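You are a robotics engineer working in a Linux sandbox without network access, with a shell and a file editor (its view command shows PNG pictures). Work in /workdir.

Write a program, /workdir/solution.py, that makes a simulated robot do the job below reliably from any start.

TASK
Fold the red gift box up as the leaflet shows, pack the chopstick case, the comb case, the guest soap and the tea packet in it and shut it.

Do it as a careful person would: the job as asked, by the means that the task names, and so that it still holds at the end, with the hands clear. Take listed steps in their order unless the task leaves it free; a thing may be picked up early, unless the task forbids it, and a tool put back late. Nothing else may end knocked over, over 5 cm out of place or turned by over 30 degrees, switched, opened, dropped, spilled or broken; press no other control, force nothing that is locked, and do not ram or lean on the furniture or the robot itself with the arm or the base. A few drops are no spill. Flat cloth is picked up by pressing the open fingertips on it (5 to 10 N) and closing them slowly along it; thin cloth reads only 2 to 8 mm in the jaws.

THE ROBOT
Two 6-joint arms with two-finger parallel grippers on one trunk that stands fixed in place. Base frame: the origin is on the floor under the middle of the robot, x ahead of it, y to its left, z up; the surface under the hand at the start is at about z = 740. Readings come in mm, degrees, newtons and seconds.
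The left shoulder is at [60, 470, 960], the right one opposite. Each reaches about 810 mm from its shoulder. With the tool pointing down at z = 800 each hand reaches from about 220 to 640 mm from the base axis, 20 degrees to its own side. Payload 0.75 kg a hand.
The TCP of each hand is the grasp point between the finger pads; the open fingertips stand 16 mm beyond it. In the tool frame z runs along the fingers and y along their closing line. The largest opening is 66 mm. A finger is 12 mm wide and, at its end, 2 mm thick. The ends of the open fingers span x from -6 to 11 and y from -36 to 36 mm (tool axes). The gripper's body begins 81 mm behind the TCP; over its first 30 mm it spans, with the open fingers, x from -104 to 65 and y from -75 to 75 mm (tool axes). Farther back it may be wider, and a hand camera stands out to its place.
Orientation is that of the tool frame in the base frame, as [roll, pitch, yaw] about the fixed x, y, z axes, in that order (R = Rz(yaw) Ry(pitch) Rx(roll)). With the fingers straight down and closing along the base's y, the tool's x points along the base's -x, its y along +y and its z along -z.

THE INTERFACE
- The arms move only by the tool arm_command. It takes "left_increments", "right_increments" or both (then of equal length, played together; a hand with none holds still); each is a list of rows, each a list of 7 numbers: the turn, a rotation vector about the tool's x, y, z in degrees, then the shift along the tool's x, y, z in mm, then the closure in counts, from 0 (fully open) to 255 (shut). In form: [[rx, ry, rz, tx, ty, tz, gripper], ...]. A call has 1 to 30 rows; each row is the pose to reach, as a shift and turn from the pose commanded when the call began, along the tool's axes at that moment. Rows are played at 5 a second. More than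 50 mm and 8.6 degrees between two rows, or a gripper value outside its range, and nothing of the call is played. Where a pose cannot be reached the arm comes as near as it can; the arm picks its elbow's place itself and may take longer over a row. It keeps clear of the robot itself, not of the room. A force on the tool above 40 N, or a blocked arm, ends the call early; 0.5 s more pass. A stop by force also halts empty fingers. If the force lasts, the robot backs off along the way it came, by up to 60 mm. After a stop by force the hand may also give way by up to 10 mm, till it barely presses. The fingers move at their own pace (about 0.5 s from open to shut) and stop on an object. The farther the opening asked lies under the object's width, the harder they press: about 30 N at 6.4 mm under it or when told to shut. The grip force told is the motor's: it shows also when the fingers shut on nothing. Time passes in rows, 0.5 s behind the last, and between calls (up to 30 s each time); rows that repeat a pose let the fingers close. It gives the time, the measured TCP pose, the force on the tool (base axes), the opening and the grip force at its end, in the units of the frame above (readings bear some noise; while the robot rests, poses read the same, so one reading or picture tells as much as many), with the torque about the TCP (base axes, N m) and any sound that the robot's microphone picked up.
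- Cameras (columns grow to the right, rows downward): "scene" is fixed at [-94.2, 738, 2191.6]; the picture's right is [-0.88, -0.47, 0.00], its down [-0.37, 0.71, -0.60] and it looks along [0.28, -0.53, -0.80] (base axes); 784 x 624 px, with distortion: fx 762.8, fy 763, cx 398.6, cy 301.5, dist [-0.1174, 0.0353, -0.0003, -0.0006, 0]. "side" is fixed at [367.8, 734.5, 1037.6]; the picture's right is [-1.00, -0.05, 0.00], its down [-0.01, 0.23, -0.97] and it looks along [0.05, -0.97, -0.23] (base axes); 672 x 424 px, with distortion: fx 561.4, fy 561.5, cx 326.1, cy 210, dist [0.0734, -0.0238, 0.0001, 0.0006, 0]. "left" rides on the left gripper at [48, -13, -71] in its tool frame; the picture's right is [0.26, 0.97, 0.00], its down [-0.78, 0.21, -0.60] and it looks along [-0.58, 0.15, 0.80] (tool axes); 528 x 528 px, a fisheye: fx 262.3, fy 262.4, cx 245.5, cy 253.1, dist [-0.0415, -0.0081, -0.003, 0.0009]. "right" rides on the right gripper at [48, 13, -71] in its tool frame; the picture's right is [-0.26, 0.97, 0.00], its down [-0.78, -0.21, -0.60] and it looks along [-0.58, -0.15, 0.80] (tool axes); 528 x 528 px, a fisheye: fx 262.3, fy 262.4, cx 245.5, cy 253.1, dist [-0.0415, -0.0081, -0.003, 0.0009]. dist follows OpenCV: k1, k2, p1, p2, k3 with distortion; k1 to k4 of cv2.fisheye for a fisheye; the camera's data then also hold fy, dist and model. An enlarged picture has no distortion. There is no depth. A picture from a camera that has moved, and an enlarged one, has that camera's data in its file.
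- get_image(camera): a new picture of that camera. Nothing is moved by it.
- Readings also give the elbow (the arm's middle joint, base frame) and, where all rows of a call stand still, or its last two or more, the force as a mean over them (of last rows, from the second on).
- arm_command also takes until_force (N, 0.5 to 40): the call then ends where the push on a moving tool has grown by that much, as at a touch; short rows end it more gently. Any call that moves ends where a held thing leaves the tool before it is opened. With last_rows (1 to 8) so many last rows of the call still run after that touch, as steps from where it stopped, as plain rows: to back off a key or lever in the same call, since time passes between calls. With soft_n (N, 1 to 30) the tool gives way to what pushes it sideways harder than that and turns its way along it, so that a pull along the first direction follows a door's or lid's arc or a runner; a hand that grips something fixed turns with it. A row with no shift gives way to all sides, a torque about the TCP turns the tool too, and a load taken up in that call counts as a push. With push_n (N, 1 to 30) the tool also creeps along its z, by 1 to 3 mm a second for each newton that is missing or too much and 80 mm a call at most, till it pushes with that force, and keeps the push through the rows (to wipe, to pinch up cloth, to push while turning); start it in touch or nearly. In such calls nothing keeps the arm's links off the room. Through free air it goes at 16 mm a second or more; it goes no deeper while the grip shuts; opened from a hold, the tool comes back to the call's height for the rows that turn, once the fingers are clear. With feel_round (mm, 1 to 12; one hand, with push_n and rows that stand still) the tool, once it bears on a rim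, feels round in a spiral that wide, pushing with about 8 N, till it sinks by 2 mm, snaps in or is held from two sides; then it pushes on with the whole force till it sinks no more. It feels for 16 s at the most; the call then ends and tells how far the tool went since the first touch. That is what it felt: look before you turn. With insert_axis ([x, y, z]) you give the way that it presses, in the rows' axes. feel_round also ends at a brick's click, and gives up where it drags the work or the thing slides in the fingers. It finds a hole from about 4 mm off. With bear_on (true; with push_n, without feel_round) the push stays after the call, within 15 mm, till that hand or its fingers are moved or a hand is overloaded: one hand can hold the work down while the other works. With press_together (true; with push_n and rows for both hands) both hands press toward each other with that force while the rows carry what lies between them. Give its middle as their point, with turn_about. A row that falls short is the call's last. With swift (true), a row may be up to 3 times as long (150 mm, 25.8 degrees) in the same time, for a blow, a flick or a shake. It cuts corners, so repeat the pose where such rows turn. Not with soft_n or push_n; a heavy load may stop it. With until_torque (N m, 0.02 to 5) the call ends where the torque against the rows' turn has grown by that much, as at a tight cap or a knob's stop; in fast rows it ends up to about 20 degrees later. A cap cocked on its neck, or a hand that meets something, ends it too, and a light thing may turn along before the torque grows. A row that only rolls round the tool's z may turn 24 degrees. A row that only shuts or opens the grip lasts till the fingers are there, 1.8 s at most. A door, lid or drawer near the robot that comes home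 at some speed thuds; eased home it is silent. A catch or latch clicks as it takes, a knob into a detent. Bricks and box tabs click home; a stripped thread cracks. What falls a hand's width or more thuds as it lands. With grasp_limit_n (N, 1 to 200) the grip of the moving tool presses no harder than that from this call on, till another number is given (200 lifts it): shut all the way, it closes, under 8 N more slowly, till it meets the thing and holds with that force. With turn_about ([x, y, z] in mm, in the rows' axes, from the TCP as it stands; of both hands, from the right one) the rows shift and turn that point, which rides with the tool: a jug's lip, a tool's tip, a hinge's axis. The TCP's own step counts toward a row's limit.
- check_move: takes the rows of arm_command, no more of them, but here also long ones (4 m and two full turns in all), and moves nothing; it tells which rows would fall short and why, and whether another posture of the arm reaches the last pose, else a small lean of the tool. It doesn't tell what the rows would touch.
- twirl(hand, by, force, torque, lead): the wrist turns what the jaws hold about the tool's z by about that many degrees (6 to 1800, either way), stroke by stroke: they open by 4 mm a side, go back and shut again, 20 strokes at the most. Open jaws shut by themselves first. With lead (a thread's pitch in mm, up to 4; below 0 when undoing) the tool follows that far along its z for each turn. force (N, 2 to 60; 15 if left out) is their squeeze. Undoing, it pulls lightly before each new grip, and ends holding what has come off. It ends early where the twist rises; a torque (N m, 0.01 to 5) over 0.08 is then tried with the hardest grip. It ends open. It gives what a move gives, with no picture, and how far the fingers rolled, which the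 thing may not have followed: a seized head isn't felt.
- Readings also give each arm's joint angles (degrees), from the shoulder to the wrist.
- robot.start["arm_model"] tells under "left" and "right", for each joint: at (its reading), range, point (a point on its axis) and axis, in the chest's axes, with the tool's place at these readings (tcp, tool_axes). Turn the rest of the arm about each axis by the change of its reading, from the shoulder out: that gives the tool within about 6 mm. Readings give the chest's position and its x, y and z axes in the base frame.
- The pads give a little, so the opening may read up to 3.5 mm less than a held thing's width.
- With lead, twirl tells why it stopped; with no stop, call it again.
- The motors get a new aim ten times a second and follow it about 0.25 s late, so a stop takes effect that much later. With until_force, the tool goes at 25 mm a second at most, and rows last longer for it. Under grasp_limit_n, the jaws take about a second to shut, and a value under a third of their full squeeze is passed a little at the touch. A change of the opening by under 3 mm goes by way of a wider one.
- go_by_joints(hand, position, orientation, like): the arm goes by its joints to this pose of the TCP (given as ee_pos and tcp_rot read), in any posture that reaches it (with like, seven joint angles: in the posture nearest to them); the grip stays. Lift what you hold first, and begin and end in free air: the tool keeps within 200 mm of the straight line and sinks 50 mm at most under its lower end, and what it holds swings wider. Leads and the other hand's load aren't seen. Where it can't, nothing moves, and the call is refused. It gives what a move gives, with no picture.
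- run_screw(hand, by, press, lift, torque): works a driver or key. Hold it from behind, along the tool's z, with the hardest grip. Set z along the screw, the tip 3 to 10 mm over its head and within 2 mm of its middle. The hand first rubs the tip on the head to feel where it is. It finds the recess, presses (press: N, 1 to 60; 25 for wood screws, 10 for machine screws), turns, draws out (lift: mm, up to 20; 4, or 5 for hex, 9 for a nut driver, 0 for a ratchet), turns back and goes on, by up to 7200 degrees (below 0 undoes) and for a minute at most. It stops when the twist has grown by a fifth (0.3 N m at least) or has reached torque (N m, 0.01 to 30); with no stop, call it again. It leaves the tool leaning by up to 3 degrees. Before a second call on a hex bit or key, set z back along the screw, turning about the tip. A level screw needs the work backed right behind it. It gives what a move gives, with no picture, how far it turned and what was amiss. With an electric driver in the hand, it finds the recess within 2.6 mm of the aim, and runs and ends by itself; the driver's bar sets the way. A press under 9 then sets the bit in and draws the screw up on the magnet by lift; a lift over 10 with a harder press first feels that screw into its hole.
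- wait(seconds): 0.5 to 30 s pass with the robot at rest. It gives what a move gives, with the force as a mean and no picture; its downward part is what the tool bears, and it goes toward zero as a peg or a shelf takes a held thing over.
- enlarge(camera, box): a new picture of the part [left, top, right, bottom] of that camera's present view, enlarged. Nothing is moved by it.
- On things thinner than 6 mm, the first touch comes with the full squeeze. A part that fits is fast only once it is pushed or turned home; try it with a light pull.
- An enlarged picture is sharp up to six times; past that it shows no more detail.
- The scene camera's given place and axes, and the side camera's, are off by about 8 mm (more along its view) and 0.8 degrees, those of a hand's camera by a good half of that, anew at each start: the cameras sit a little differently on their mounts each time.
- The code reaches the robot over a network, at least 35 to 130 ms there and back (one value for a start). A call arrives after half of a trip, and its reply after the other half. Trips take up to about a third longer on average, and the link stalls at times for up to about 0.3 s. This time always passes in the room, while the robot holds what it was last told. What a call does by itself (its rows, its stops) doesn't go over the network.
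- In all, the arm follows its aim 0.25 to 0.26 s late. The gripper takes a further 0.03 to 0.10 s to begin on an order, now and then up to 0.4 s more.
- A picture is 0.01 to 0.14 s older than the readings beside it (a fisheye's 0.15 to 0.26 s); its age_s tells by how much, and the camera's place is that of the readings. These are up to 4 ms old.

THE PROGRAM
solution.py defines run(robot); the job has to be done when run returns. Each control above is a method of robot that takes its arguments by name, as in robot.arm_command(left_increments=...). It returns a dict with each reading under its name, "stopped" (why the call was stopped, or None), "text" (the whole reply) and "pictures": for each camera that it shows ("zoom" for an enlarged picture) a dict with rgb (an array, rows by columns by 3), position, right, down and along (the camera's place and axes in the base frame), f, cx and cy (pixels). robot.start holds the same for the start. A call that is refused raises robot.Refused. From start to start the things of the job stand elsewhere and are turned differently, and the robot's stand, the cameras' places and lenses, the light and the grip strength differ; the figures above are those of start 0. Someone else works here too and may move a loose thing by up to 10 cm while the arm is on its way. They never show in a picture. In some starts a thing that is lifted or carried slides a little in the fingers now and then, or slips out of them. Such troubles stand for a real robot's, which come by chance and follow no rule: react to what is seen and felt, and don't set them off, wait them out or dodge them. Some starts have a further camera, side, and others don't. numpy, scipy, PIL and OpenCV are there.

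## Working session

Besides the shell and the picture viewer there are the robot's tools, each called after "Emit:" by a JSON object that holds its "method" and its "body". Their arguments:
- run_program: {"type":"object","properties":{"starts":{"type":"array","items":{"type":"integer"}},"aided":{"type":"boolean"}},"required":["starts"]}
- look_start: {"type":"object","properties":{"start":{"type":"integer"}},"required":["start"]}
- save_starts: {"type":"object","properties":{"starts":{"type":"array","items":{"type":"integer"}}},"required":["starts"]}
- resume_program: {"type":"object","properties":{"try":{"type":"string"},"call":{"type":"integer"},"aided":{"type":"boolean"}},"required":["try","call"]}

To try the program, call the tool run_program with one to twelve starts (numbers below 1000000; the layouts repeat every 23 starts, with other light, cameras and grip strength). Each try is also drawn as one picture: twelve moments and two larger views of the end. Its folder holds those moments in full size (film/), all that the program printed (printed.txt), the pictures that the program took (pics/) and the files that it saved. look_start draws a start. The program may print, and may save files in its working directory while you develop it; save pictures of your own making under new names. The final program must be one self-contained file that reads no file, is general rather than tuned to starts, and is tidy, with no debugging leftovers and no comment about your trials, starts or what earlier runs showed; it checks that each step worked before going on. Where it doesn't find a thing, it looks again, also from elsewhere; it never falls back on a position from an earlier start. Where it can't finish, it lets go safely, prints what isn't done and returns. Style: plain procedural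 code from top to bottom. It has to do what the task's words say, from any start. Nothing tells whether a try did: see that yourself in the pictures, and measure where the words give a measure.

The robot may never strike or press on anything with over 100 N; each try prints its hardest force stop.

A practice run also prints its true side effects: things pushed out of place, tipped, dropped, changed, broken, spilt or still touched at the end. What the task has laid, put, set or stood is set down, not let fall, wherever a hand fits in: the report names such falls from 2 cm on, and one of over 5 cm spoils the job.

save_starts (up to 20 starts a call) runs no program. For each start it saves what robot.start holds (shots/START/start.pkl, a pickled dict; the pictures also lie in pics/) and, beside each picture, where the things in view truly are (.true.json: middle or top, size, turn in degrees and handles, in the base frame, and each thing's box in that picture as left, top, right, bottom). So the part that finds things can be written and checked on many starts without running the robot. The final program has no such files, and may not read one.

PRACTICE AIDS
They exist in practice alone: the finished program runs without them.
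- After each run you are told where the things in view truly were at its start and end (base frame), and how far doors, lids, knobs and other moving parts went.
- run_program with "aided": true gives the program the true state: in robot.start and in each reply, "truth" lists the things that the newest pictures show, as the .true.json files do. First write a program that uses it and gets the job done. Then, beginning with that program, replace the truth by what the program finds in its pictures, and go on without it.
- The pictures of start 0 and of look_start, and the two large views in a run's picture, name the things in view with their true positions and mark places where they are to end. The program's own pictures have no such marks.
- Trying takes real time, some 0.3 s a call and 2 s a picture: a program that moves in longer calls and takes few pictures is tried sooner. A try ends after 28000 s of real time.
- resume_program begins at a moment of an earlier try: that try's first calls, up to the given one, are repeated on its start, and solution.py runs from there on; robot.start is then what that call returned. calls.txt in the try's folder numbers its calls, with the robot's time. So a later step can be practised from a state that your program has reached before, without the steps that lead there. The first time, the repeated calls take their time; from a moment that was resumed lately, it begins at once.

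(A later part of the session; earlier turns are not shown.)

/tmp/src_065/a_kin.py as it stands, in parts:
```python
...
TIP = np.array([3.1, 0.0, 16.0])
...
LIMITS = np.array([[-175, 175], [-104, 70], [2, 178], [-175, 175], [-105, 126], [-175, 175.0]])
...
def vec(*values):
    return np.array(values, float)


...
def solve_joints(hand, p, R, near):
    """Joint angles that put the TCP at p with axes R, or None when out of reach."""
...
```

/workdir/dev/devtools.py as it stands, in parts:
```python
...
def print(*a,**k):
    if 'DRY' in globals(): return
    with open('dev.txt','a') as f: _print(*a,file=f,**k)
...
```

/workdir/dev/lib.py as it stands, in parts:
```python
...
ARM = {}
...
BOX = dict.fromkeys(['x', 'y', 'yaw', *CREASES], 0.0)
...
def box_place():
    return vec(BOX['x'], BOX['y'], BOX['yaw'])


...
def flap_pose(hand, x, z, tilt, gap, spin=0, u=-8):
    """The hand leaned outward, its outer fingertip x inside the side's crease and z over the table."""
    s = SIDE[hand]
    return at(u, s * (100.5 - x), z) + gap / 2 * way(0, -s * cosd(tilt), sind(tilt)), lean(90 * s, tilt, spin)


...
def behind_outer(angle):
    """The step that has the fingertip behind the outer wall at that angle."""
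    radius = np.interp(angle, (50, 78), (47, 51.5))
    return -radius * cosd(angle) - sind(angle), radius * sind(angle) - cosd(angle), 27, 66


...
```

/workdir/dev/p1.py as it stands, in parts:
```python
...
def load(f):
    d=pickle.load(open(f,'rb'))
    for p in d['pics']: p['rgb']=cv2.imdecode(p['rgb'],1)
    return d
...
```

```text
truly, at the start (base frame, mm): red gift box middle [369.0, -85.0, 741.0], turned -68.0 degrees; chopstick case middle [326.0, 253.0, 748.0], turned 1.0 degrees; red gift box inside top [372.0, -83.0, 742.0], turned -68.0 degrees; comb case middle [400.0, -446.0, 748.0], turned -134.0 degrees; guest soap middle [592.0, 150.0, 749.0], turned 95.0 degrees; tea packet middle [592.0, -260.0, 749.0], turned 35.0 degrees; red gift box left inner wall middle [296.0, 92.0, 741.0], turned to 0.0 degrees (shut 90.0, open 0.0); red gift box left wall top middle [308.0, 64.0, 741.0], turned to 0.0 degrees (shut 90.0, open 0.0); red gift box left outer wall middle [319.0, 35.0, 741.0], turned to 0.0 degrees (shut 90.0, open 0.0); red gift box left back ear middle [398.0, 61.0, 741.0], turned to 0.0 degrees (shut 90.0, open 0.0); red gift box right inner wall middle [441.0, -261.0, 741.0], turned to 0.0 degrees (shut 90.0, open 0.0); red gift box left front ear middle [245.0, -2.0, 741.0], turned to -0.0 degrees (shut 90.0, open 0.0); red gift box right wall top middle [430.0, -233.0, 741.0], turned to 0.0 degrees (shut 90.0, open 0.0); red gift box left lid wing middle [482.0, 85.0, 741.0], turned to 0.0 degrees (shut 90.0, open 0.0); red gift box right outer wall middle [418.0, -204.0, 741.0], turned to 0.0 degrees (shut 90.0, open 0.0); red gift box right front ear middle [339.0, -230.0, 741.0], turned to -0.0 degrees (shut 90.0, open 0.0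)
truly, at the end (base frame, mm): red gift box middle [345.0, -27.0, 741.0], turned -89.0 degrees; chopstick case middle [333.0, -27.0, 768.0], turned 91.0 degrees; red gift box inside top [349.0, -27.0, 742.0], turned -89.0 degrees; comb case middle [346.0, -27.0, 750.0], turned 1.0 degrees; guest soap middle [342.0, 28.0, 751.0], turned 179.0 degrees; tea packet middle [343.0, -80.0, 751.0], turned 1.0 degrees; knurled post middle [325.0, 345.0, 780.0], turned 90.0 degrees; knurled post middle [415.0, 345.0, 780.0], turned 90.0 degrees; red gift box left wall top middle [344.0, 72.0, 798.0], turned to 93.7 degrees (shut 90.0, open 0.0); red gift box right wall top middle [346.0, -126.0, 798.0], turned to 89.4 degrees (shut 90.0, open 0.0); red gift box left outer wall middle [344.0, 74.0, 770.0], turned to 89.5 degrees (shut 90.0, open 0.0); red gift box right outer wall middle [346.0, -128.0, 770.0], turned to 89.5 degrees (shut 90.0, open 0.0); red gift box left lid wing middle [349.0, 66.0, 774.0], turned to 88.1 degrees (shut 90.0, open 0.0); offer board middle [542.0, 360.0, 815.0], turned -90.0 degrees; red gift box right lid wing middle [351.0, -120.0, 774.0], turned to 88.7 degrees (shut 90.0, open 0.0); red gift box left back ear middle [378.0, 72.0, 770.0], turned to 89.5 degrees (shut 90.0, open 0.0)
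truly, parts that move: red gift box left inner wall turns from 90 (shut) to 0 (open) degrees: 0 at the start, 0 to 106.4 on the way, 86.4 at the end; red gift box left wall top turns from 90 (shut) to 0 (open) degrees: 0 at the start, -1.3 to 129.9 on the way, 93.7 at the end; red gift box left outer wall turns from 90 (shut) to 0 (open) degrees: 0 at the start, -0.1 to 90.4 on the way, 89.5 at the end; red gift box left back ear turns from 90 (shut) to 0 (open) degrees: 0 at the start, -11.9 to 147.8 on the way, 89.5 at the end; red gift box right inner wall turns from 90 (shut) to 0 (open) degrees: 0 at the start, 0 to 101.4 on the way, 90.1 at the end; red gift box left front ear turns from 90 (shut) to 0 (open) degrees: -0 at the start, -10 to 148.8 on the way, 89.5 at the end; red gift box right wall top turns from 90 (shut) to 0 (open) degrees: 0 at the start, 0 to 125.8 on the way, 89.4 at the end; red gift box left lid wing turns from 90 (shut) to 0 (open) degrees: 0 at the start, -14 to 145.4 on the way, 88.1 at the end
DONE 1196 cpu 38

start 103: the program ran to its end; ended at 775 s after 438 calls; force stops 0; side effects: gift box right side is still touched; gift box left side is still touched; gift box left inner is still touched; picture: runs/066_start103/film.png
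truly, at the start (base frame, mm): red gift box middle [340.0, -68.0, 741.0], turned -114.0 degrees; chopstick case middle [393.0, 214.0, 748.0], turned -62.0 degrees; red gift box inside top [344.0, -69.0, 742.0], turned -114.0 degrees; comb case middle [331.0, -492.0, 748.0], turned -78.0 degrees; guest soap middle [554.0, 142.0, 749.0], turned 100.0 degrees; tea packet middle [572.0, -325.0, 749.0], turned 172.0 degrees; red gift box right back ear middle [367.0, -214.0, 741.0], turned to 0.0 degrees (shut 90.0, open 0.0); red gift box right outer wall middle [288.0, -186.0, 741.0], turned to 0.0 degrees (shut 90.0, open 0.0); red gift box right wall top middle [276.0, -214.0, 741.0], turned to 0.0 degrees (shut 90.0, open 0.0); red gift box right inner wall middle [263.0, -242.0, 741.0], turned to 0.0 degrees (shut 90.0, open 0.0); red gift box right lid wing middle [450.0, -240.0, 741.0], turned to 0.0 degrees (shut 90.0, open 0.0); red gift box back wall middle [418.0, -102.0, 741.0], turned to -0.0 degrees (shut 90.0, open 0.0); red gift box right front ear middle [215.0, -147.0, 741.0], turned to -0.0 degrees (shut 90.0, open 0.0); red gift box lid middle [494.0, -136.0, 741.0], turned to -0.0 degrees (shut 90.0, open 0.0); red gift box front wall middle [263.0, -34.0, 741.0], turned to 0.0 degrees (shut 90.0, open 0.0); red gift box tuck flap middle [567.0, -168.0, 741.0], turned to -0.0 degrees (shut 90.0, open 0.0)
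truly, at the end (base frame, mm): red gift box middle [422.0, 45.0, 742.0], turned -91.0 degrees; chopstick case middle [291.0, 211.0, 748.0], turned -120.0 degrees; red gift box inside top [426.0, 45.0, 743.0], turned -91.0 degrees; comb case middle [331.0, -492.0, 748.0], turned -78.0 degrees; guest soap middle [375.0, 210.0, 749.0], turned -179.0 degrees; tea packet middle [572.0, -325.0, 749.0], turned 172.0 degrees; red gift box left outer wall middle [424.0, 146.0, 770.0], turned to 90.0 degrees (shut 90.0, open 0.0); red gift box left inner wall middle [424.0, 141.0, 770.0], turned to 90.2 degrees (shut 90.0, open 0.0); red gift box right inner wall middle [422.0, -27.0, 809.0], turned to 7.2 degrees (shut 90.0, open 0.0); red gift box left front ear middle [389.0, 144.0, 770.0], turned to 89.6 degrees (shut 90.0, open 0.0); red gift box right wall top middle [421.0, -56.0, 801.0], turned to 70.7 degrees (shut 90.0, open 0.0); red gift box left wall top middle [424.0, 144.0, 798.0], turned to 90.4 degrees (shut 90.0, open 0.0); red gift box left back ear middle [458.0, 143.0, 770.0], turned to 89.6 degrees (shut 90.0, open 0.0); red gift box right outer wall middle [421.0, -57.0, 771.0], turned to 86.8 degrees (shut 90.0, open 0.0); red gift box right front ear middle [387.0, -53.0, 772.0], turned to 89.0 degrees (shut 90.0, open 0.0); red gift box right back ear middle [455.0, -54.0, 772.0], turned to 89.0 degrees (shut 90.0, open 0.0)
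truly, parts that move: red gift box right back ear turns from 90 (shut) to 0 (open) degrees: 0 at the start, -1.2 to 148.2 on the way, 89 at the end; red gift box right outer wall turns from 90 (shut) to 0 (open) degrees: 0 at the start, 0 to 86.8 on the way, 86.8 at the end; red gift box right wall top turns from 90 (shut) to 0 (open) degrees: 0 at the start, 0 to 126.1 on the way, 70.7 at the end; red gift box right inner wall turns from 90 (shut) to 0 (open) degrees: 0 at the start, 0 to 20.2 on the way, 7.2 at the end; red gift box right lid wing turns from 90 (shut) to 0 (open) degrees: 0 at the start, 0 to 0.5 on the way, 0.3 at the end; red gift box back wall turns from 90 (shut) to 0 (open) degrees: -0 at the start, -0.7 to 85.7 on the way, 84.2 at the end; red gift box right front ear turns from 90 (shut) to 0 (open) degrees: -0 at the start, -1.9 to 149.7 on the way, 89 at the end; red gift box lid turns from 90 (shut) to 0 (open) degrees: -0 at the start, -0 to 3.3 on the way, 0.5 at the end
FAILED in lock_right_side 434 Failed('the right hand cannot reach [407. -41. 804.]')

start 108: the program ran to its end; ended at 773 s after 454 calls; force stops 0; side effects: gift box left side is still touched; gift box left inner is still touched; picture: runs/066_start108/film.png
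truly, at the start (base frame, mm): red gift box middle [351.0, -118.0, 741.0], turned -98.0 degrees; chopstick case middle [579.0, 137.0, 748.0], turned -126.0 degrees; red gift box inside top [355.0, -119.0, 742.0], turned -98.0 degrees; comb case middle [437.0, -411.0, 748.0], turned 9.0 degrees; guest soap middle [293.0, 176.0, 749.0], turned 155.0 degrees; tea packet middle [473.0, -508.0, 749.0], turned 62.0 degrees; red gift box left wall top middle [374.0, 40.0, 741.0], turned to 0.0 degrees (shut 90.0, open 0.0); red gift box left outer wall middle [370.0, 10.0, 741.0], turned to 0.0 degrees (shut 90.0, open 0.0); red gift box left inner wall middle [379.0, 70.0, 741.0], turned to 0.0 degrees (shut 90.0, open 0.0); red gift box left front ear middle [287.0, 16.0, 741.0], turned to -0.0 degrees (shut 90.0, open 0.0); red gift box left back ear middle [451.0, -9.0, 741.0], turned to 0.0 degrees (shut 90.0, open 0.0); red gift box right outer wall middle [332.0, -246.0, 741.0], turned to 0.0 degrees (shut 90.0, open 0.0); red gift box right wall top middle [327.0, -277.0, 741.0], turned to 0.0 degrees (shut 90.0, open 0.0); red gift box right inner wall middle [323.0, -307.0, 741.0], turned to 0.0 degrees (shut 90.0, open 0.0); red gift box front wall middle [268.0, -106.0, 741.0], turned to 0.0 degrees (shut 90.0, open 0.0); red gift box right back ear middle [415.0, -252.0, 741.0], turned to 0.0 degrees (shut 90.0, open 0.0)
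truly, at the end (base frame, mm): red gift box middle [409.0, 45.0, 741.0], turned -91.0 degrees; chopstick case middle [303.0, 257.0, 748.0], turned 179.0 degrees; red gift box inside top [413.0, 45.0, 742.0], turned -91.0 degrees; comb case middle [347.0, -403.0, 748.0], turned 0.0 degrees; guest soap middle [293.0, 176.0, 749.0], turned 155.0 degrees; tea packet middle [473.0, -508.0, 749.0], turned 62.0 degrees; red gift box left inner wall middle [411.0, 141.0, 770.0], turned to 85.4 degrees (shut 90.0, open 0.0); red gift box left outer wall middle [411.0, 146.0, 770.0], turned to 90.0 degrees (shut 90.0, open 0.0); red gift box left front ear middle [378.0, 144.0, 770.0], turned to 89.6 degrees (shut 90.0, open 0.0); red gift box left wall top middle [411.0, 143.0, 798.0], turned to 95.2 degrees (shut 90.0, open 0.0); red gift box left back ear middle [445.0, 143.0, 770.0], turned to 89.6 degrees (shut 90.0, open 0.0); red gift box front wall middle [351.0, 46.0, 769.0], turned to 85.8 degrees (shut 90.0, open 0.0); red gift box left lid wing middle [477.0, 157.0, 854.0], turned to 0.8 degrees (shut 90.0, open 0.0); red gift box back wall middle [467.0, 44.0, 769.0], turned to 85.0 degrees (shut 90.0, open 0.0); red gift box lid middle [475.0, 44.0, 852.0], turned to -0.2 degrees (shut 90.0, open 0.0); knurled post middle [415.0, 345.0, 780.0], turned 90.0 degrees
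truly, parts that move: red gift box left wall top turns from 90 (shut) to 0 (open) degrees: 0 at the start, -0.2 to 127.5 on the way, 95.2 at the end; red gift box left outer wall turns from 90 (shut) to 0 (open) degrees: 0 at the start, -0.2 to 90.8 on the way, 90 at the end; red gift box left inner wall turns from 90 (shut) to 0 (open) degrees: 0 at the start, 0 to 106.1 on the way, 85.4 at the end; red gift box left front ear turns from 90 (shut) to 0 (open) degrees: -0 at the start, -9 to 146.9 on the way, 89.6 at the end; red gift box left back ear turns from 90 (shut) to 0 (open) degrees: 0 at the start, -11.5 to 147.6 on the way, 89.6 at the end; red gift box right outer wall turns from 90 (shut) to 0 (open) degrees: 0 at the start, -0.6 to 12.7 on the way, 1.5 at the end; red gift box right wall top turns from 90 (shut) to 0 (open) degrees: 0 at the start, 0 to 73.5 on the way, 35.4 at the end; red gift box right inner wall turns from 90 (shut) to 0 (open) degrees: 0 at the start, 0 to 77.2 on the way, 38.7 at the end
FAILED in fold_right_ears 450 Failed('could not fold the right back ear')

start 110: the program ran to its end; ended at 758 s after 438 calls; force stops 0; side effects: gift box right side is still touched; gift box left side is still touched; gift box left inner is still touched; picture: runs/066_start110/film.png
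truly, at the start (base frame, mm): red gift box middle [355.0, -90.0, 741.0], turned -119.0 degrees; chopstick case middle [388.0, 246.0, 748.0], turned 0.0 degrees; red gift box inside top [359.0, -92.0, 742.0], turned -119.0 degrees; comb case middle [558.0, -391.0, 748.0], turned 171.0 degrees; guest soap middle [577.0, 145.0, 749.0], turned -137.0 degrees; tea packet middle [335.0, -456.0, 749.0], turned -17.0 degrees; red gift box left front ear middle [343.0, 58.0, 741.0], turned to -0.0 degrees (shut 90.0, open 0.0); red gift box left outer wall middle [418.0, 23.0, 741.0], turned to 0.0 degrees (shut 90.0, open 0.0); red gift box left wall top middle [433.0, 50.0, 741.0], turned to 0.0 degrees (shut 90.0, open 0.0); red gift box left inner wall middle [448.0, 77.0, 741.0], turned to 0.0 degrees (shut 90.0, open 0.0); red gift box front wall middle [282.0, -49.0, 741.0], turned to 0.0 degrees (shut 90.0, open 0.0); red gift box right back ear middle [368.0, -238.0, 741.0], turned to 0.0 degrees (shut 90.0, open 0.0); red gift box right lid wing middle [448.0, -272.0, 741.0], turned to 0.0 degrees (shut 90.0, open 0.0); red gift box left back ear middle [488.0, -23.0, 741.0], turned to 0.0 degrees (shut 90.0, open 0.0); red gift box right outer wall middle [292.0, -203.0, 741.0], turned to 0.0 degrees (shut 90.0, open 0.0); red gift box right wall top middle [277.0, -230.0, 741.0], turned to 0.0 degrees (shut 90.0, open 0.0)
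truly, at the end (base frame, mm): red gift box middle [420.0, 45.0, 742.0], turned -90.0 degrees; chopstick case middle [388.0, 246.0, 748.0], turned 0.0 degrees; red gift box inside top [424.0, 45.0, 743.0], turned -90.0 degrees; comb case middle [558.0, -391.0, 748.0], turned 171.0 degrees; guest soap middle [272.0, 165.0, 749.0], turned 180.0 degrees; tea packet middle [335.0, -456.0, 749.0], turned -17.0 degrees; red gift box left outer wall middle [421.0, 146.0, 770.0], turned to 90.2 degrees (shut 90.0, open 0.0); red gift box left inner wall middle [420.0, 141.0, 770.0], turned to 89.2 degrees (shut 90.0, open 0.0); red gift box right inner wall middle [419.0, -24.0, 807.0], turned to 7.1 degrees (shut 90.0, open 0.0); red gift box left front ear middle [387.0, 144.0, 770.0], turned to 89.7 degrees (shut 90.0, open 0.0); red gift box right wall top middle [419.0, -54.0, 801.0], turned to 71.4 degrees (shut 90.0, open 0.0); red gift box left wall top middle [420.0, 143.0, 798.0], turned to 91.3 degrees (shut 90.0, open 0.0); red gift box left back ear middle [454.0, 143.0, 770.0], turned to 89.7 degrees (shut 90.0, open 0.0); red gift box right outer wall middle [419.0, -56.0, 772.0], turned to 89.5 degrees (shut 90.0, open 0.0); red gift box right front ear middle [385.0, -53.0, 772.0], turned to 89.4 degrees (shut 90.0, open 0.0); red gift box right back ear middle [453.0, -54.0, 772.0], turned to 89.4 degrees (shut 90.0, open 0.0)
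truly, parts that move: red gift box left front ear turns from 90 (shut) to 0 (open) degrees: -0 at the start, -5.2 to 148.6 on the way, 89.7 at the end; red gift box left outer wall turns from 90 (shut) to 0 (open) degrees: 0 at the start, -0.1 to 90.5 on the way, 90.2 at the end; red gift box left wall top turns from 90 (shut) to 0 (open) degrees: 0 at the start, -1.4 to 128 on the way, 91.3 at the end; red gift box left inner wall turns from 90 (shut) to 0 (open) degrees: 0 at the start, 0 to 90.8 on the way, 89.2 at the end; red gift box front wall turns from 90 (shut) to 0 (open) degrees: 0 at the start, 0 to 142.1 on the way, 84.8 at the end; red gift box right back ear turns from 90 (shut) to 0 (open) degrees: 0 at the start, -1.2 to 137.4 on the way, 89.4 at the end; red gift box right lid wing turns from 90 (shut) to 0 (open) degrees: 0 at the start, 0 to 0.7 on the way, 0.4 at the end; red gift box left back ear turns from 90 (shut) to 0 (open) degrees: 0 at the start, -11.9 to 145.4 on the way, 89.7 at the end
FAILED in lock_right_side 434 Failed('the right hand cannot reach [409. -35. 804.]')
```

```bash
cd /workdir; sed -n 1,111p src/a_kin.py | grep -n -E "LIMITS|def " ; cat > dev/v2.py <<'EOF'
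from p1 import *
for r in sorted(glob.glob('/workdir/runs/066_*')):
    try: d=pickle.load(open(r+'/cp_lock_right_side.pkl','rb'))
    except: continue
    ARM.update(d['ARM']); BOX.update(d['BOX']); BOX['y']+=3
    x,z,_,_=behind_outer(90); out=[]
    for t in (27,31,35):
        p,R=flap_pose('right',x,z,t,66,180); a=ARM['right']
        q=solve_joints('right',p-R@TIP-a['shift'],R,vec(0,0,90,0,60,0))
        out.append(None if q is None else np.round(q-a['offset']))
    print(r[-8:],box_place(),*out)
print(LIMITS)
EOF
cd dev; python3 v2.py; cd ..; sed -n '/CHECKPOINT fold_right_ears/,$p' runs/066_start108/dev.txt | cut -c1-230 | head -40
```

```text
19:LIMITS = np.array([[-175, 175], [-104, 70], [2, 178], [-175, 175], [-105, 126], [-175, 175.0]])
30:def vec(*values):
34:def cosd(degrees):
38:def sind(degrees):
42:def unit(v):
46:def rot(axis, degrees):
53:def turn(rotvec):
57:def turn_vector(R):
61:def tool(azimuth, tilt, spin):
67:def drop(R):
72:def chain(hand, q):
83:def solve_joints(hand, p, R, near):
102:def gravity_torque(hand, q):
start100 [419.9  47.7  -0.3] [  46.   39.   82.   26.   42. -151.] [  44.   38.   86.   33.   39. -159.] [  43.   37.   89.   41.   37. -167.]
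start101 [418.4  46.9  -0.7] [  46.   40.   81.   23.   45. -151.] [  45.   39.   85.   31.   42. -158.] [  44.   38.   88.   39.   40. -167.]
start102 [417.4  46.3  -0.5] [  45.   39.   82.   30.   42. -154.] [  44.   38.   86.   38.   39. -161.] [  42.   37.   89.   46.   37. -170.]
start103 [416.2  41.6  -0.9] [  46.   37.   85.   29.   38. -155.] [  45.   36.   88.   36.   35. -163.] [  43.   36.   91.   45.   33. -172.]
start110 [417.6  47.5  -0.4] [  47.   39.   83.   24.   40. -155.] [  45.   38.   87.   32.   37. -163.] [  44.   37.   90.   40.   35. -171.]
_start81 [416.6  44.4  -1.1] [  46.   39.   84.   23.   43. -152.] [  45.   37.   88.   30.   40. -160.] [  44.   37.   91.   39.   37. -168.]
_start82 [415.1  43.2  -0.9] [  46.   38.   85.   27.   41. -155.] [  45.   37.   88.   35.   38. -163.] [  43.   36.   91.   44.   36. -172.]
_start84 [416.7  46.1  -1. ] [  46.   39.   83.   26.   42. -152.] [  45.   38.   87.   33.   39. -159.] [  44.   37.   90.   42.   37. -168.]
_start93 [417.9  44.2  -1.3] [  46.   39.   83.   27.   43. -152.] [  44.   38.   87.   35.   40. -159.] [  43.   37.   90.   43.   38. -168.]
_start98 [414.6  39.1  -1. ] [  44.   37.   86.   32.   41. -155.] [  43.   36.   89.   40.   38. -163.] [  42.   35.   92.   48.   36. -171.]
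_start99 [417.5  46.3  -0.8] [  45.   38.   85.   29.   39. -154.] [  44.   37.   88.   37.   36. -161.] [  43.   36.   91.   45.   34. -170.]
[[-175.  175.]
 [-104.   70.]
 [   2.  178.]
 [-175.  175.]
 [-105.  126.]
 [-175.  175.]]
CHECKPOINT fold_right_ears 407
[414 694s] look right n610/787 [394.3 -98.1  -0.8] err [ 3.3 -1.1  0.7] back 86/85
  BOXMOVED 415 fold_right_ears [391.0, -97.0, 741.0] -1.0 -> [412.0, 39.0, 741.0] -1.0 0
[420 702s] look right n627/778 [415.8  38.9  -0.7] err [ 3.8 -2.   0.8] back 86/85
  BOXMOVED 423 right back ear [412.0, 41.0, 741.0] -1.0 -> [415.0, 49.0, 743.0] -1.0 1
  [423] over [  73.8 -105.6   44.5] F [ -2.4 -14.4   8.3] Rbackear=6.2 back=85.4? [415.0, 49.0, 743.0] -1.0 1 gap 0.0
  BOXMOVED 425 right back ear [415.0, 51.0, 743.0] -1.0 -> [400.0, 49.0, 741.0] -9.0 0
  BOXMOVED 426 right back ear [400.0, 49.0, 741.0] -9.0 -> [409.0, 45.0, 741.0] -2.0 0
  [426] out [  17.8 -178.    88.9] F [ 6.9  3.1 -5. ] Rbackear=-0.1 back=85.4? [409.0, 45.0, 741.0] -2.0 0 gap 0.0
[430 725s] look right n606/724 [413.4  43.1  -1.6] err [ 3.4 -1.9 -0.1] front 87/86 back 86/85 Rbackear 0/?
NOT DONE fold the right back ear
  BOXMOVED 433 right back ear [410.0, 45.0, 741.0] -1.0 -> [415.0, 53.0, 743.0] -2.0 1
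  [433] over [  77.3 -107.6   42.7] F [ -0.3 -14.7   6.5] Rbackear=7.3 back=85.3? [415.0, 53.0, 743.0] -2.0 1 gap 0.0
  BOXMOVED 435 right back ear [415.0, 55.0, 744.0] -2.0 -> [400.0, 52.0, 742.0] -9.0 1
  BOXMOVED 436 right back ear [400.0, 52.0, 742.0] -9.0 -> [408.0, 45.0, 741.0] -2.0 0
  [436] out [  18.4 -178.2   89.1] F [ 7.2  5.1 -6.6] Rbackear=0.6 back=85.3? [408.0, 45.0, 741.0] -2.0 0 gap 0.0
[440 749s] look right n588/729 [412.4  43.3  -1.6] err [ 3.4 -1.7 -0. ] front 87/86 back 85/85 Rbackear 0/?
NOT DONE fold the right back ear
  BOXMOVED 443 right back ear [409.0, 45.0, 741.0] -1.0 -> [414.0, 54.0, 743.0] -2.0 1
  [443] over [  76.3 -107.1   42.5] F [ -0.4 -15.    7.1] Rbackear=7.7 back=85.2? [414.0, 54.0, 743.0] -2.0 1 gap 0.0
  BOXMOVED 445 right back ear [415.0, 55.0, 743.0] -2.0 -> [400.0, 53.0, 742.0] -9.0 1
  BOXMOVED 446 right back ear [400.0, 53.0, 742.0] -9.0 -> [408.0, 45.0, 741.0] -2.0 0
  [446] out [  17.4 -178.5   89.4] F [ 5.8  3.4 -5.9] Rbackear=1.7 back=85.2? [408.0, 45.0, 741.0] -2.0 0 gap 0.0
[450 772s] look right n597/735 [412.3  43.5  -1.5] err [ 3.4 -1.4  0. ] front 87/86 back 85/85 Rbackear 5/?
NOT DONE fold the right back ear
Traceback (most recent call last):
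  File "solution.py", line 2134, in run
    if phase(step.__name__): step()
                             ~~~~^^
  File "solution.py", line 1935, in fold_right_ears
    fold_an_ear('right', wall)
    ~~~~~~~~~~~^^^^^^^^^^^^^^^
  File "solution.py", line 1886, in fold_an_ear
    achieve('fold the ' + name, hand, lambda: fold_ear(hand, wall), (*WALLS, name), lambda: BOX[name] > 78)
    ~~~~~~~^^^^^^^^^^^^^^^^^^^^^^^^^^^^^^^^^^^^^^^^^^^^^^^^^^^^^^^^^^^^^^^^^^^^^^^^^^^^^^^^^^^^^^^^^^^^^^^^
  File "solution.py", line 1852, in achieve
    raise Failed('could not ' + what)
<run_path>.Failed: could not fold the right back ear

[454 772s] failed | ([409.0, 45.0, 741.0], -1.0, 0) back=85 front=86 Lbackear=90 Lfrontear=90 Linner=85 Louter=90 Ltop=95 Rbackear=2? Rinner=39? Rtop=35?
```

```bash
cd /workdir && cat dev/vd.py; grep -h -A3 "right back ear" runs/066_start{81,84,100}/dev.txt | grep -E "over|BOXMOVED" | cut -c1-200 | head; grep -h "Rtop" runs/066_start108/dev.txt | grep -v "Rinner=[0-9] " | cut -c1-210 | tail -32
```

```text
"""vd.py run:call:index ... -> pics/v.png"""
import cv2,numpy as np,pickle,glob,sys
ims=[]; H=int(sys.argv[1])
for a in sys.argv[2:]:
    r,n,i=a.split(':'); fs=sorted(glob.glob('/workdir/runs/*%s/dump_*.pkl'%r)); fs=[f for f in fs if f.split('/')[3]==fs[-1].split('/')[3]]
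    f=min(fs,key=lambda f:abs(int(f[-8:-4])-int(n))); d=pickle.load(open(f,'rb'))
    im=cv2.imdecode(d['pics'][int(i)]['rgb'],1)[:,:,::-1]; im=cv2.resize((255*(im/255.)**0.7).astype(np.uint8),(int(H*im.shape[1]/im.shape[0]),H),interpolation=cv2.INTER_AREA)
    cv2.putText(im,'%s %s'%(r,f[-8:-4]),(5,20),0,.6,(0,255,255),2); ims.append(im)
rows=[[]]
for im in ims:
    if sum(i.shape[1] for i in rows[-1])+im.shape[1]>1700: rows.append([])
    rows[-1].append(im)
rows=[np.hstack(r) for r in rows]; W=max(r.shape[1] for r in rows)
cv2.imwrite('/workdir/pics/v.png',np.vstack([np.pad(r,((0,0),(0,W-r.shape[1]),(0,0))) for r in rows]))
  [174] -72 49 [  -7.  -153.2   53.2] F [ 0.3 -0.3 -5.9] Router=7.6 Rtop=51.9 Rinner=12.1 [368.0, -95.0, 741.0] 0.0 0 gap 43.9
  [175] -57 49 [  -0.1 -148.3   49. ] F [-6.2 -5.5  2.4] Router=5.3 Rtop=68.3 Rinner=16.0 [368.0, -95.0, 741.0] 0.0 0 gap 24.8
  [176] -63 21 [   1.1 -160.9   21.5] F [1.1 0.2 3.7] Router=0.0 Rtop=66.3 Rinner=14.7 [368.0, -95.0, 741.0] 0.0 0 gap 10.5
  [185] tip 50 [ -34.8 -161.5   56.9] F [ 5.6  4.8 -5.2] front=22.7 Router=12.5 Rtop=62.0 Rinner=15.4 [364.0, -98.0, 763.0] 0.0 23 gap 0.7
  [187] tip 22 [ -12.7 -161.1   40.1] F [-6.9 -5.   1.5] front=-0.3 Router=7.8 Rtop=66.2 Rinner=16.1 [369.0, -97.0, 741.0] 0.0 0 gap 0.8
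  [191] tip 0 [  -1.8 -157.    31.2] F [-12.   -6.4  23.3] front=5.4 Router=-0.3 Rtop=66.7 Rinner=23.4 [378.0, -92.0, 741.0] 1.0 0 gap 0.8
  [203] tip 74 [  64.  -160.8   73.7] F [-8.1 -3.6 17.3] back=67.3 Router=-0.0 Rtop=33.2 Rinner=54.7 [415.0, -94.0, 793.0] 2.0 67 gap 0.6
  [205] tip 35 [  21.7 -161.6   52.5] F [2.8 1.5 3.3] back=29.5 Router=0.1 Rtop=37.2 Rinner=52.8 [388.0, -95.0, 769.0] 2.0 29 gap 0.6
  [209] tip 0 [   1.7 -160.9   23.1] F [-0.4 -0.4  8.7] back=28.9? Router=-0.2 Rtop=33.0 Rinner=57.2 [387.0, -93.0, 747.0] 0.0 6 gap 0.6
[218 309s] look right n516/596 [388.4 -95.2  -1. ] err [ 3.4 -0.2  0.5] front 7/6 back 29/28 Rtop 63/? Rinner 11/39
  [220] -124 10 [  -8.5 -193.1   16. ] F [0.9 0.  4.3] Router=0.6 Rtop=35.4 Rinner=38.7 [385.0, -95.0, 741.0] -1.0 0 gap 65.8
  [221] -112 13 [  -7.6 -181.3   18.1] F [-4.8 -2.8  1.5] Router=0.6 Rtop=35.4 Rinner=38.7 [385.0, -95.0, 741.0] -1.0 0 gap 65.8
  [222] -102 26 [  -7.9 -171.3   31.7] F [-0.8 -0.6 -6.6] Router=0.6 Rtop=35.4 Rinner=38.7 [385.0, -95.0, 741.0] -1.0 0 gap 65.8
  [223] -85 41 [  -7.7 -158.9   46.3] F [-0.1 -0.2 -5.7] Router=0.6 Rtop=35.4 Rinner=38.7 [385.0, -95.0, 741.0] -1.0 0 gap 55.9
  [224] -72 49 [  -7.7 -152.1   53.1] F [-0.2 -0.2 -7.1] Router=2.2 Rtop=35.7 Rinner=38.8 [385.0, -95.0, 741.0] -1.0 0 gap 43.9
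  [225] -57 49 [  -0.5 -146.6   49.5] F [-6.9 -5.2  1.8] Router=1.3 Rtop=45.1 Rinner=48.6 [385.0, -95.0, 741.0] -1.0 0 gap 23.9
  [226] -63 21 [   0.4 -160.1   21.6] F [1.  0.1 3.8] Router=-0.0 Rtop=40.6 Rinner=44.2 [385.0, -95.0, 741.0] -1.0 0 gap 10.2
  [235] tip 50 [ -34.3 -161.8   56.8] F [ 5.   2.6 -4.8] front=49.5 Router=1.0 Rtop=40.5 Rinner=49.1 [366.0, -94.0, 784.0] -1.0 50 gap 0.8
  [237] tip 22 [ -10.5 -161.4   41. ] F [-3.8 -4.7  2.2] front=22.0 Router=0.4 Rtop=41.3 Rinner=48.1 [382.0, -94.0, 762.0] -1.0 22 gap 0.8
  [241] tip 0 [   0.2 -160.3   21.7] F [-6.9 -4.2  3.4] front=21.9? Router=-0.1 Rtop=41.3 Rinner=48.4 [384.0, -94.0, 741.0] -1.0 0 gap 0.8
  [253] tip 74 [  60.9 -160.9   62.7] F [-14.   -5.5   2.5] back=72.5 Router=0.7 Rtop=42.1 Rinner=46.0 [424.0, -95.0, 795.0] 0.0 73 gap 0.7
  [255] tip 35 [  22.7 -161.9   49.6] F [ 8.   3.8 -3.2] back=35.0 Router=0.3 Rtop=41.8 Rinner=47.7 [394.0, -96.0, 773.0] 0.0 35 gap 0.7
  [259] tip 0 [  -0.4 -160.7   21.3] F [0.2 0.6 1.6] back=34.8? Router=1.3 Rtop=42.1 Rinner=46.4 [388.0, -94.0, 741.0] -1.0 0 gap 0.7
[268 388s] look right n535/617 [390.2 -95.9  -1.5] err [ 3.3 -0.8  0.1] front 24/22 back 31/31 Rtop 63/? Rinner 11/39
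[306 520s] look left n599/667 [393.8 -98.6  -0.6] err [ 3.9 -0.6  0.9] front 84/83 back 85/85 Rtop 64/35 Rinner 11/38
[316 543s] look left n515/560 [394.1 -98.4  -0.6] err [ 3.1 -1.3  0.9] front 84/83 back 76/75 Lbackear 90/88 Rtop 64/35 Rinner 11/38
[324 553s] look left n616/664 [394.1 -98.2  -0.6] err [ 3.2 -1.2  0.9] front 84/83 back 86/85 Rtop 64/35 Rinner 11/38
[335 585s] look left n659/696 [394.3 -97.8  -0.6] err [ 3.4 -0.8  0.9] front 79/78 back 86/85 Lfrontear 90/87 Rtop 64/35 Rinner 11/38
[348 601s] look left n642/715 [394.1 -97.9  -0.6] err [ 3.2 -0.8  0.9] front 87/87 back 86/85 Rtop 63/35 Rinner 11/38
[373 630s] look left n588/662 [394.4 -98.3  -0.7] err [ 3.5 -1.3  0.8] Ltop 29/? Rtop 63/35 Rinner 10/38
[392 662s] knee | ([391.0, -97.0, 741.0], -1.0, 0) back=85? front=86 Lbackear=88 Lfrontear=87 Linner=7 Louter=18 Ltop=71 Rinner=38? Rtop=35
[454 772s] failed | ([409.0, 45.0, 741.0], -1.0, 0) back=85 front=86 Lbackear=90 Lfrontear=90 Linner=85 Louter=90 Ltop=95 Rbackear=2? Rinner=39? Rtop=35?
```

```bash
cd /workdir && sed -n '/CHECKPOINT raise_right_flap/,/CHECKPOINT raise_back/p' runs/066_start108/dev.txt | cut -c1-210 | sed -n '14,36p'; sed -n '176,192p' runs/066_start108/calls.txt | cut -c1-200; grep -h "tip 50" runs/06[456]*/dev.txt | sed 's/.*F \[/F [/' | cut -c1-120 | awk '{print}' | sort -t= -k2 -n | head -8; python3 dev/vd.py 520 066_start108:218:0 066_start108:218:1 066_start108:420:1 066_start108:430:0
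```

```text
  [158] -82 54 [  -6.6 -156.    50.7] F [-4.7 -6.6  1.9] Router=1.5 Rtop=43.3 Rinner=20.8 [368.0, -94.0, 741.0] 0.0 0 gap 60.5
  [159] -70 58 [  -7.8 -147.4   55.7] F [ 1.1 -0.2 -3.7] Router=2.5 Rtop=55.1 Rinner=21.6 [368.0, -94.0, 741.0] 0.0 0 gap 50.5
  [160] -69 54 [  -6.6 -151.2   55.2] F [ 6.9  4.1 -3.3] Router=2.5 Rtop=58.8 Rinner=18.3 [368.0, -94.0, 741.0] 0.0 0 gap 39.6
  [161] -53 52 [  -7.1 -138.2   55.6] F [1.1 0.7 3.8] Router=3.4 Rtop=73.5 Rinner=19.0 [368.0, -94.0, 741.0] 0.0 0 gap 36.1
  [162] -79 46 [  -7.6 -155.3   50.2] F [ 7.1  4.3 -4.3] Router=4.1 Rtop=51.1 Rinner=12.5 [368.0, -95.0, 741.0] 0.0 0 gap 50.5
  [163] -120 34 [  -8.3 -187.2   39.1] F [ 6.   2.8 -5.2] Router=0.7 Rtop=34.0 Rinner=7.8 [368.0, -95.0, 741.0] 0.0 0 gap 66.2
  [164] -125 70 [  -7.6 -193.3   74.1] F [ 0.4  1.3 -6.7] Router=0.7 Rtop=34.0 Rinner=7.8 [368.0, -95.0, 741.0] 0.0 0 gap 66.2
[168 231s] look right n696/716 [371.2 -95.1  -0.2] err [ 3.3 -0.1  0.3] Rtop 33/?
CHECKPOINT crease 168
  [170] -124 10 [  -8.4 -192.9   14.9] F [1.4 0.5 3.2] Router=0.7 Rtop=34.0 Rinner=7.8 [368.0, -95.0, 741.0] 0.0 0 gap 66.2
  [171] -112 13 [  -8.8 -180.6   17.9] F [-4.4 -3.2  2.8] Router=0.7 Rtop=34.0 Rinner=7.8 [368.0, -95.0, 741.0] 0.0 0 gap 66.2
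  [172] -102 26 [  -7.7 -170.7   31.2] F [-0.7 -0.4 -5.5] Router=0.7 Rtop=34.0 Rinner=7.8 [368.0, -95.0, 741.0] 0.0 0 gap 66.2
  [173] -85 41 [  -7.5 -160.5   45.8] F [ 0.5 -0.5 -6.7] Router=4.2 Rtop=44.0 Rinner=9.7 [368.0, -95.0, 741.0] 0.0 0 gap 55.9
  [174] -72 49 [  -7.  -153.2   53.2] F [ 0.3 -0.3 -5.9] Router=7.6 Rtop=51.9 Rinner=12.1 [368.0, -95.0, 741.0] 0.0 0 gap 43.9
  [175] -57 49 [  -0.1 -148.3   49. ] F [-6.2 -5.5  2.4] Router=5.3 Rtop=68.3 Rinner=16.0 [368.0, -95.0, 741.0] 0.0 0 gap 24.8
  [176] -63 21 [   1.1 -160.9   21.5] F [1.1 0.2 3.7] Router=0.0 Rtop=66.3 Rinner=14.7 [368.0, -95.0, 741.0] 0.0 0 gap 10.5
  [185] tip 50 [ -34.8 -161.5   56.9] F [ 5.6  4.8 -5.2] front=22.7 Router=12.5 Rtop=62.0 Rinner=15.4 [364.0, -98.0, 763.0] 0.0 23 gap 0.7
  [187] tip 22 [ -12.7 -161.1   40.1] F [-6.9 -5.   1.5] front=-0.3 Router=7.8 Rtop=66.2 Rinner=16.1 [369.0, -97.0, 741.0] 0.0 0 gap 0.8
  [191] tip 0 [  -1.8 -157.    31.2] F [-12.   -6.4  23.3] front=5.4 Router=-0.3 Rtop=66.7 Rinner=23.4 [378.0, -92.0, 741.0] 1.0 0 gap 0.8
  [203] tip 74 [  64.  -160.8   73.7] F [-8.1 -3.6 17.3] back=67.3 Router=-0.0 Rtop=33.2 Rinner=54.7 [415.0, -94.0, 793.0] 2.0 67 gap 0.6
  [205] tip 35 [  21.7 -161.6   52.5] F [2.8 1.5 3.3] back=29.5 Router=0.1 Rtop=37.2 Rinner=52.8 [388.0, -95.0, 769.0] 2.0 29 gap 0.6
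  [209] tip 0 [   1.7 -160.9   23.1] F [-0.4 -0.4  8.7] back=28.9? Router=-0.2 Rtop=33.0 Rinner=57.2 [387.0, -93.0, 747.0] 0.0 6 gap 0.6
[218 309s] look right n516/596 [388.4 -95.2  -1. ] err [ 3.4 -0.2  0.5] front 7/6 back 29/28 Rtop 63/? Rinner 11/39
176 241.3 s arm_command
177 242.3 s arm_command
178 243.6 s arm_command
179 244.6 s arm_command
180 245.5 s arm_command
181 246.5 s arm_command
182 250.1 s arm_command
183 251.4 s arm_command
184 252.6 s arm_command
185 255.0 s arm_command
186 257.5 s wait
187 259.1 s arm_command
188 260.1 s arm_command
189 261.1 s arm_command
190 263.0 s arm_command
191 264.4 s arm_command
192 267.0 s arm_command
F [ 5.6  4.8 -5.2] front=22.7 Router=12.5 Rtop=62.0 Rinner=15.4 [364.0, -98.0, 763.0] 0.0 23 gap 0.7
F [ 3.7  5.4 -4.8] front=48.8 Router=9.4 Rtop=68.0 Rinner=12.4 [347.0, -105.0, 784.0] 1.0 49 gap 1.1
F [ 2.6  2.5 -5.9] front=49.0 Router=8.2 Rtop=68.2 Rinner=13.6 [355.0, -93.0, 784.0] 0.0 49 gap 0.9
F [ 4.3  4.8 -4.9] front=49.0 Router=6.6 Rtop=66.6 Rinner=16.8 [350.0, -98.0, 784.0] 1.0 49 gap 0.6
F [ 3.2  5.  -5.7] front=49.2 Router=8.0 Rtop=66.4 Rinner=15.6 [349.0, -96.0, 784.0] -3.0 50 gap 0.8
F [ 3.6  4.9 -4.6] front=49.2 Router=7.4 Rtop=65.8 Rinner=16.4 [356.0, -89.0, 784.0] -1.0 50 gap 1.2
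F [ 3.9  4.9 -5.9] front=49.2 Router=7.9 Rtop=64.4 Rinner=17.3 [350.0, -91.0, 784.0] -1.0 49 gap 0.9
F [ 4.7  4.8 -5.5] front=49.2 Router=7.2 Rtop=68.5 Rinner=13.8 [351.0, -93.0, 784.0] 0.0 50 gap 1.0
```

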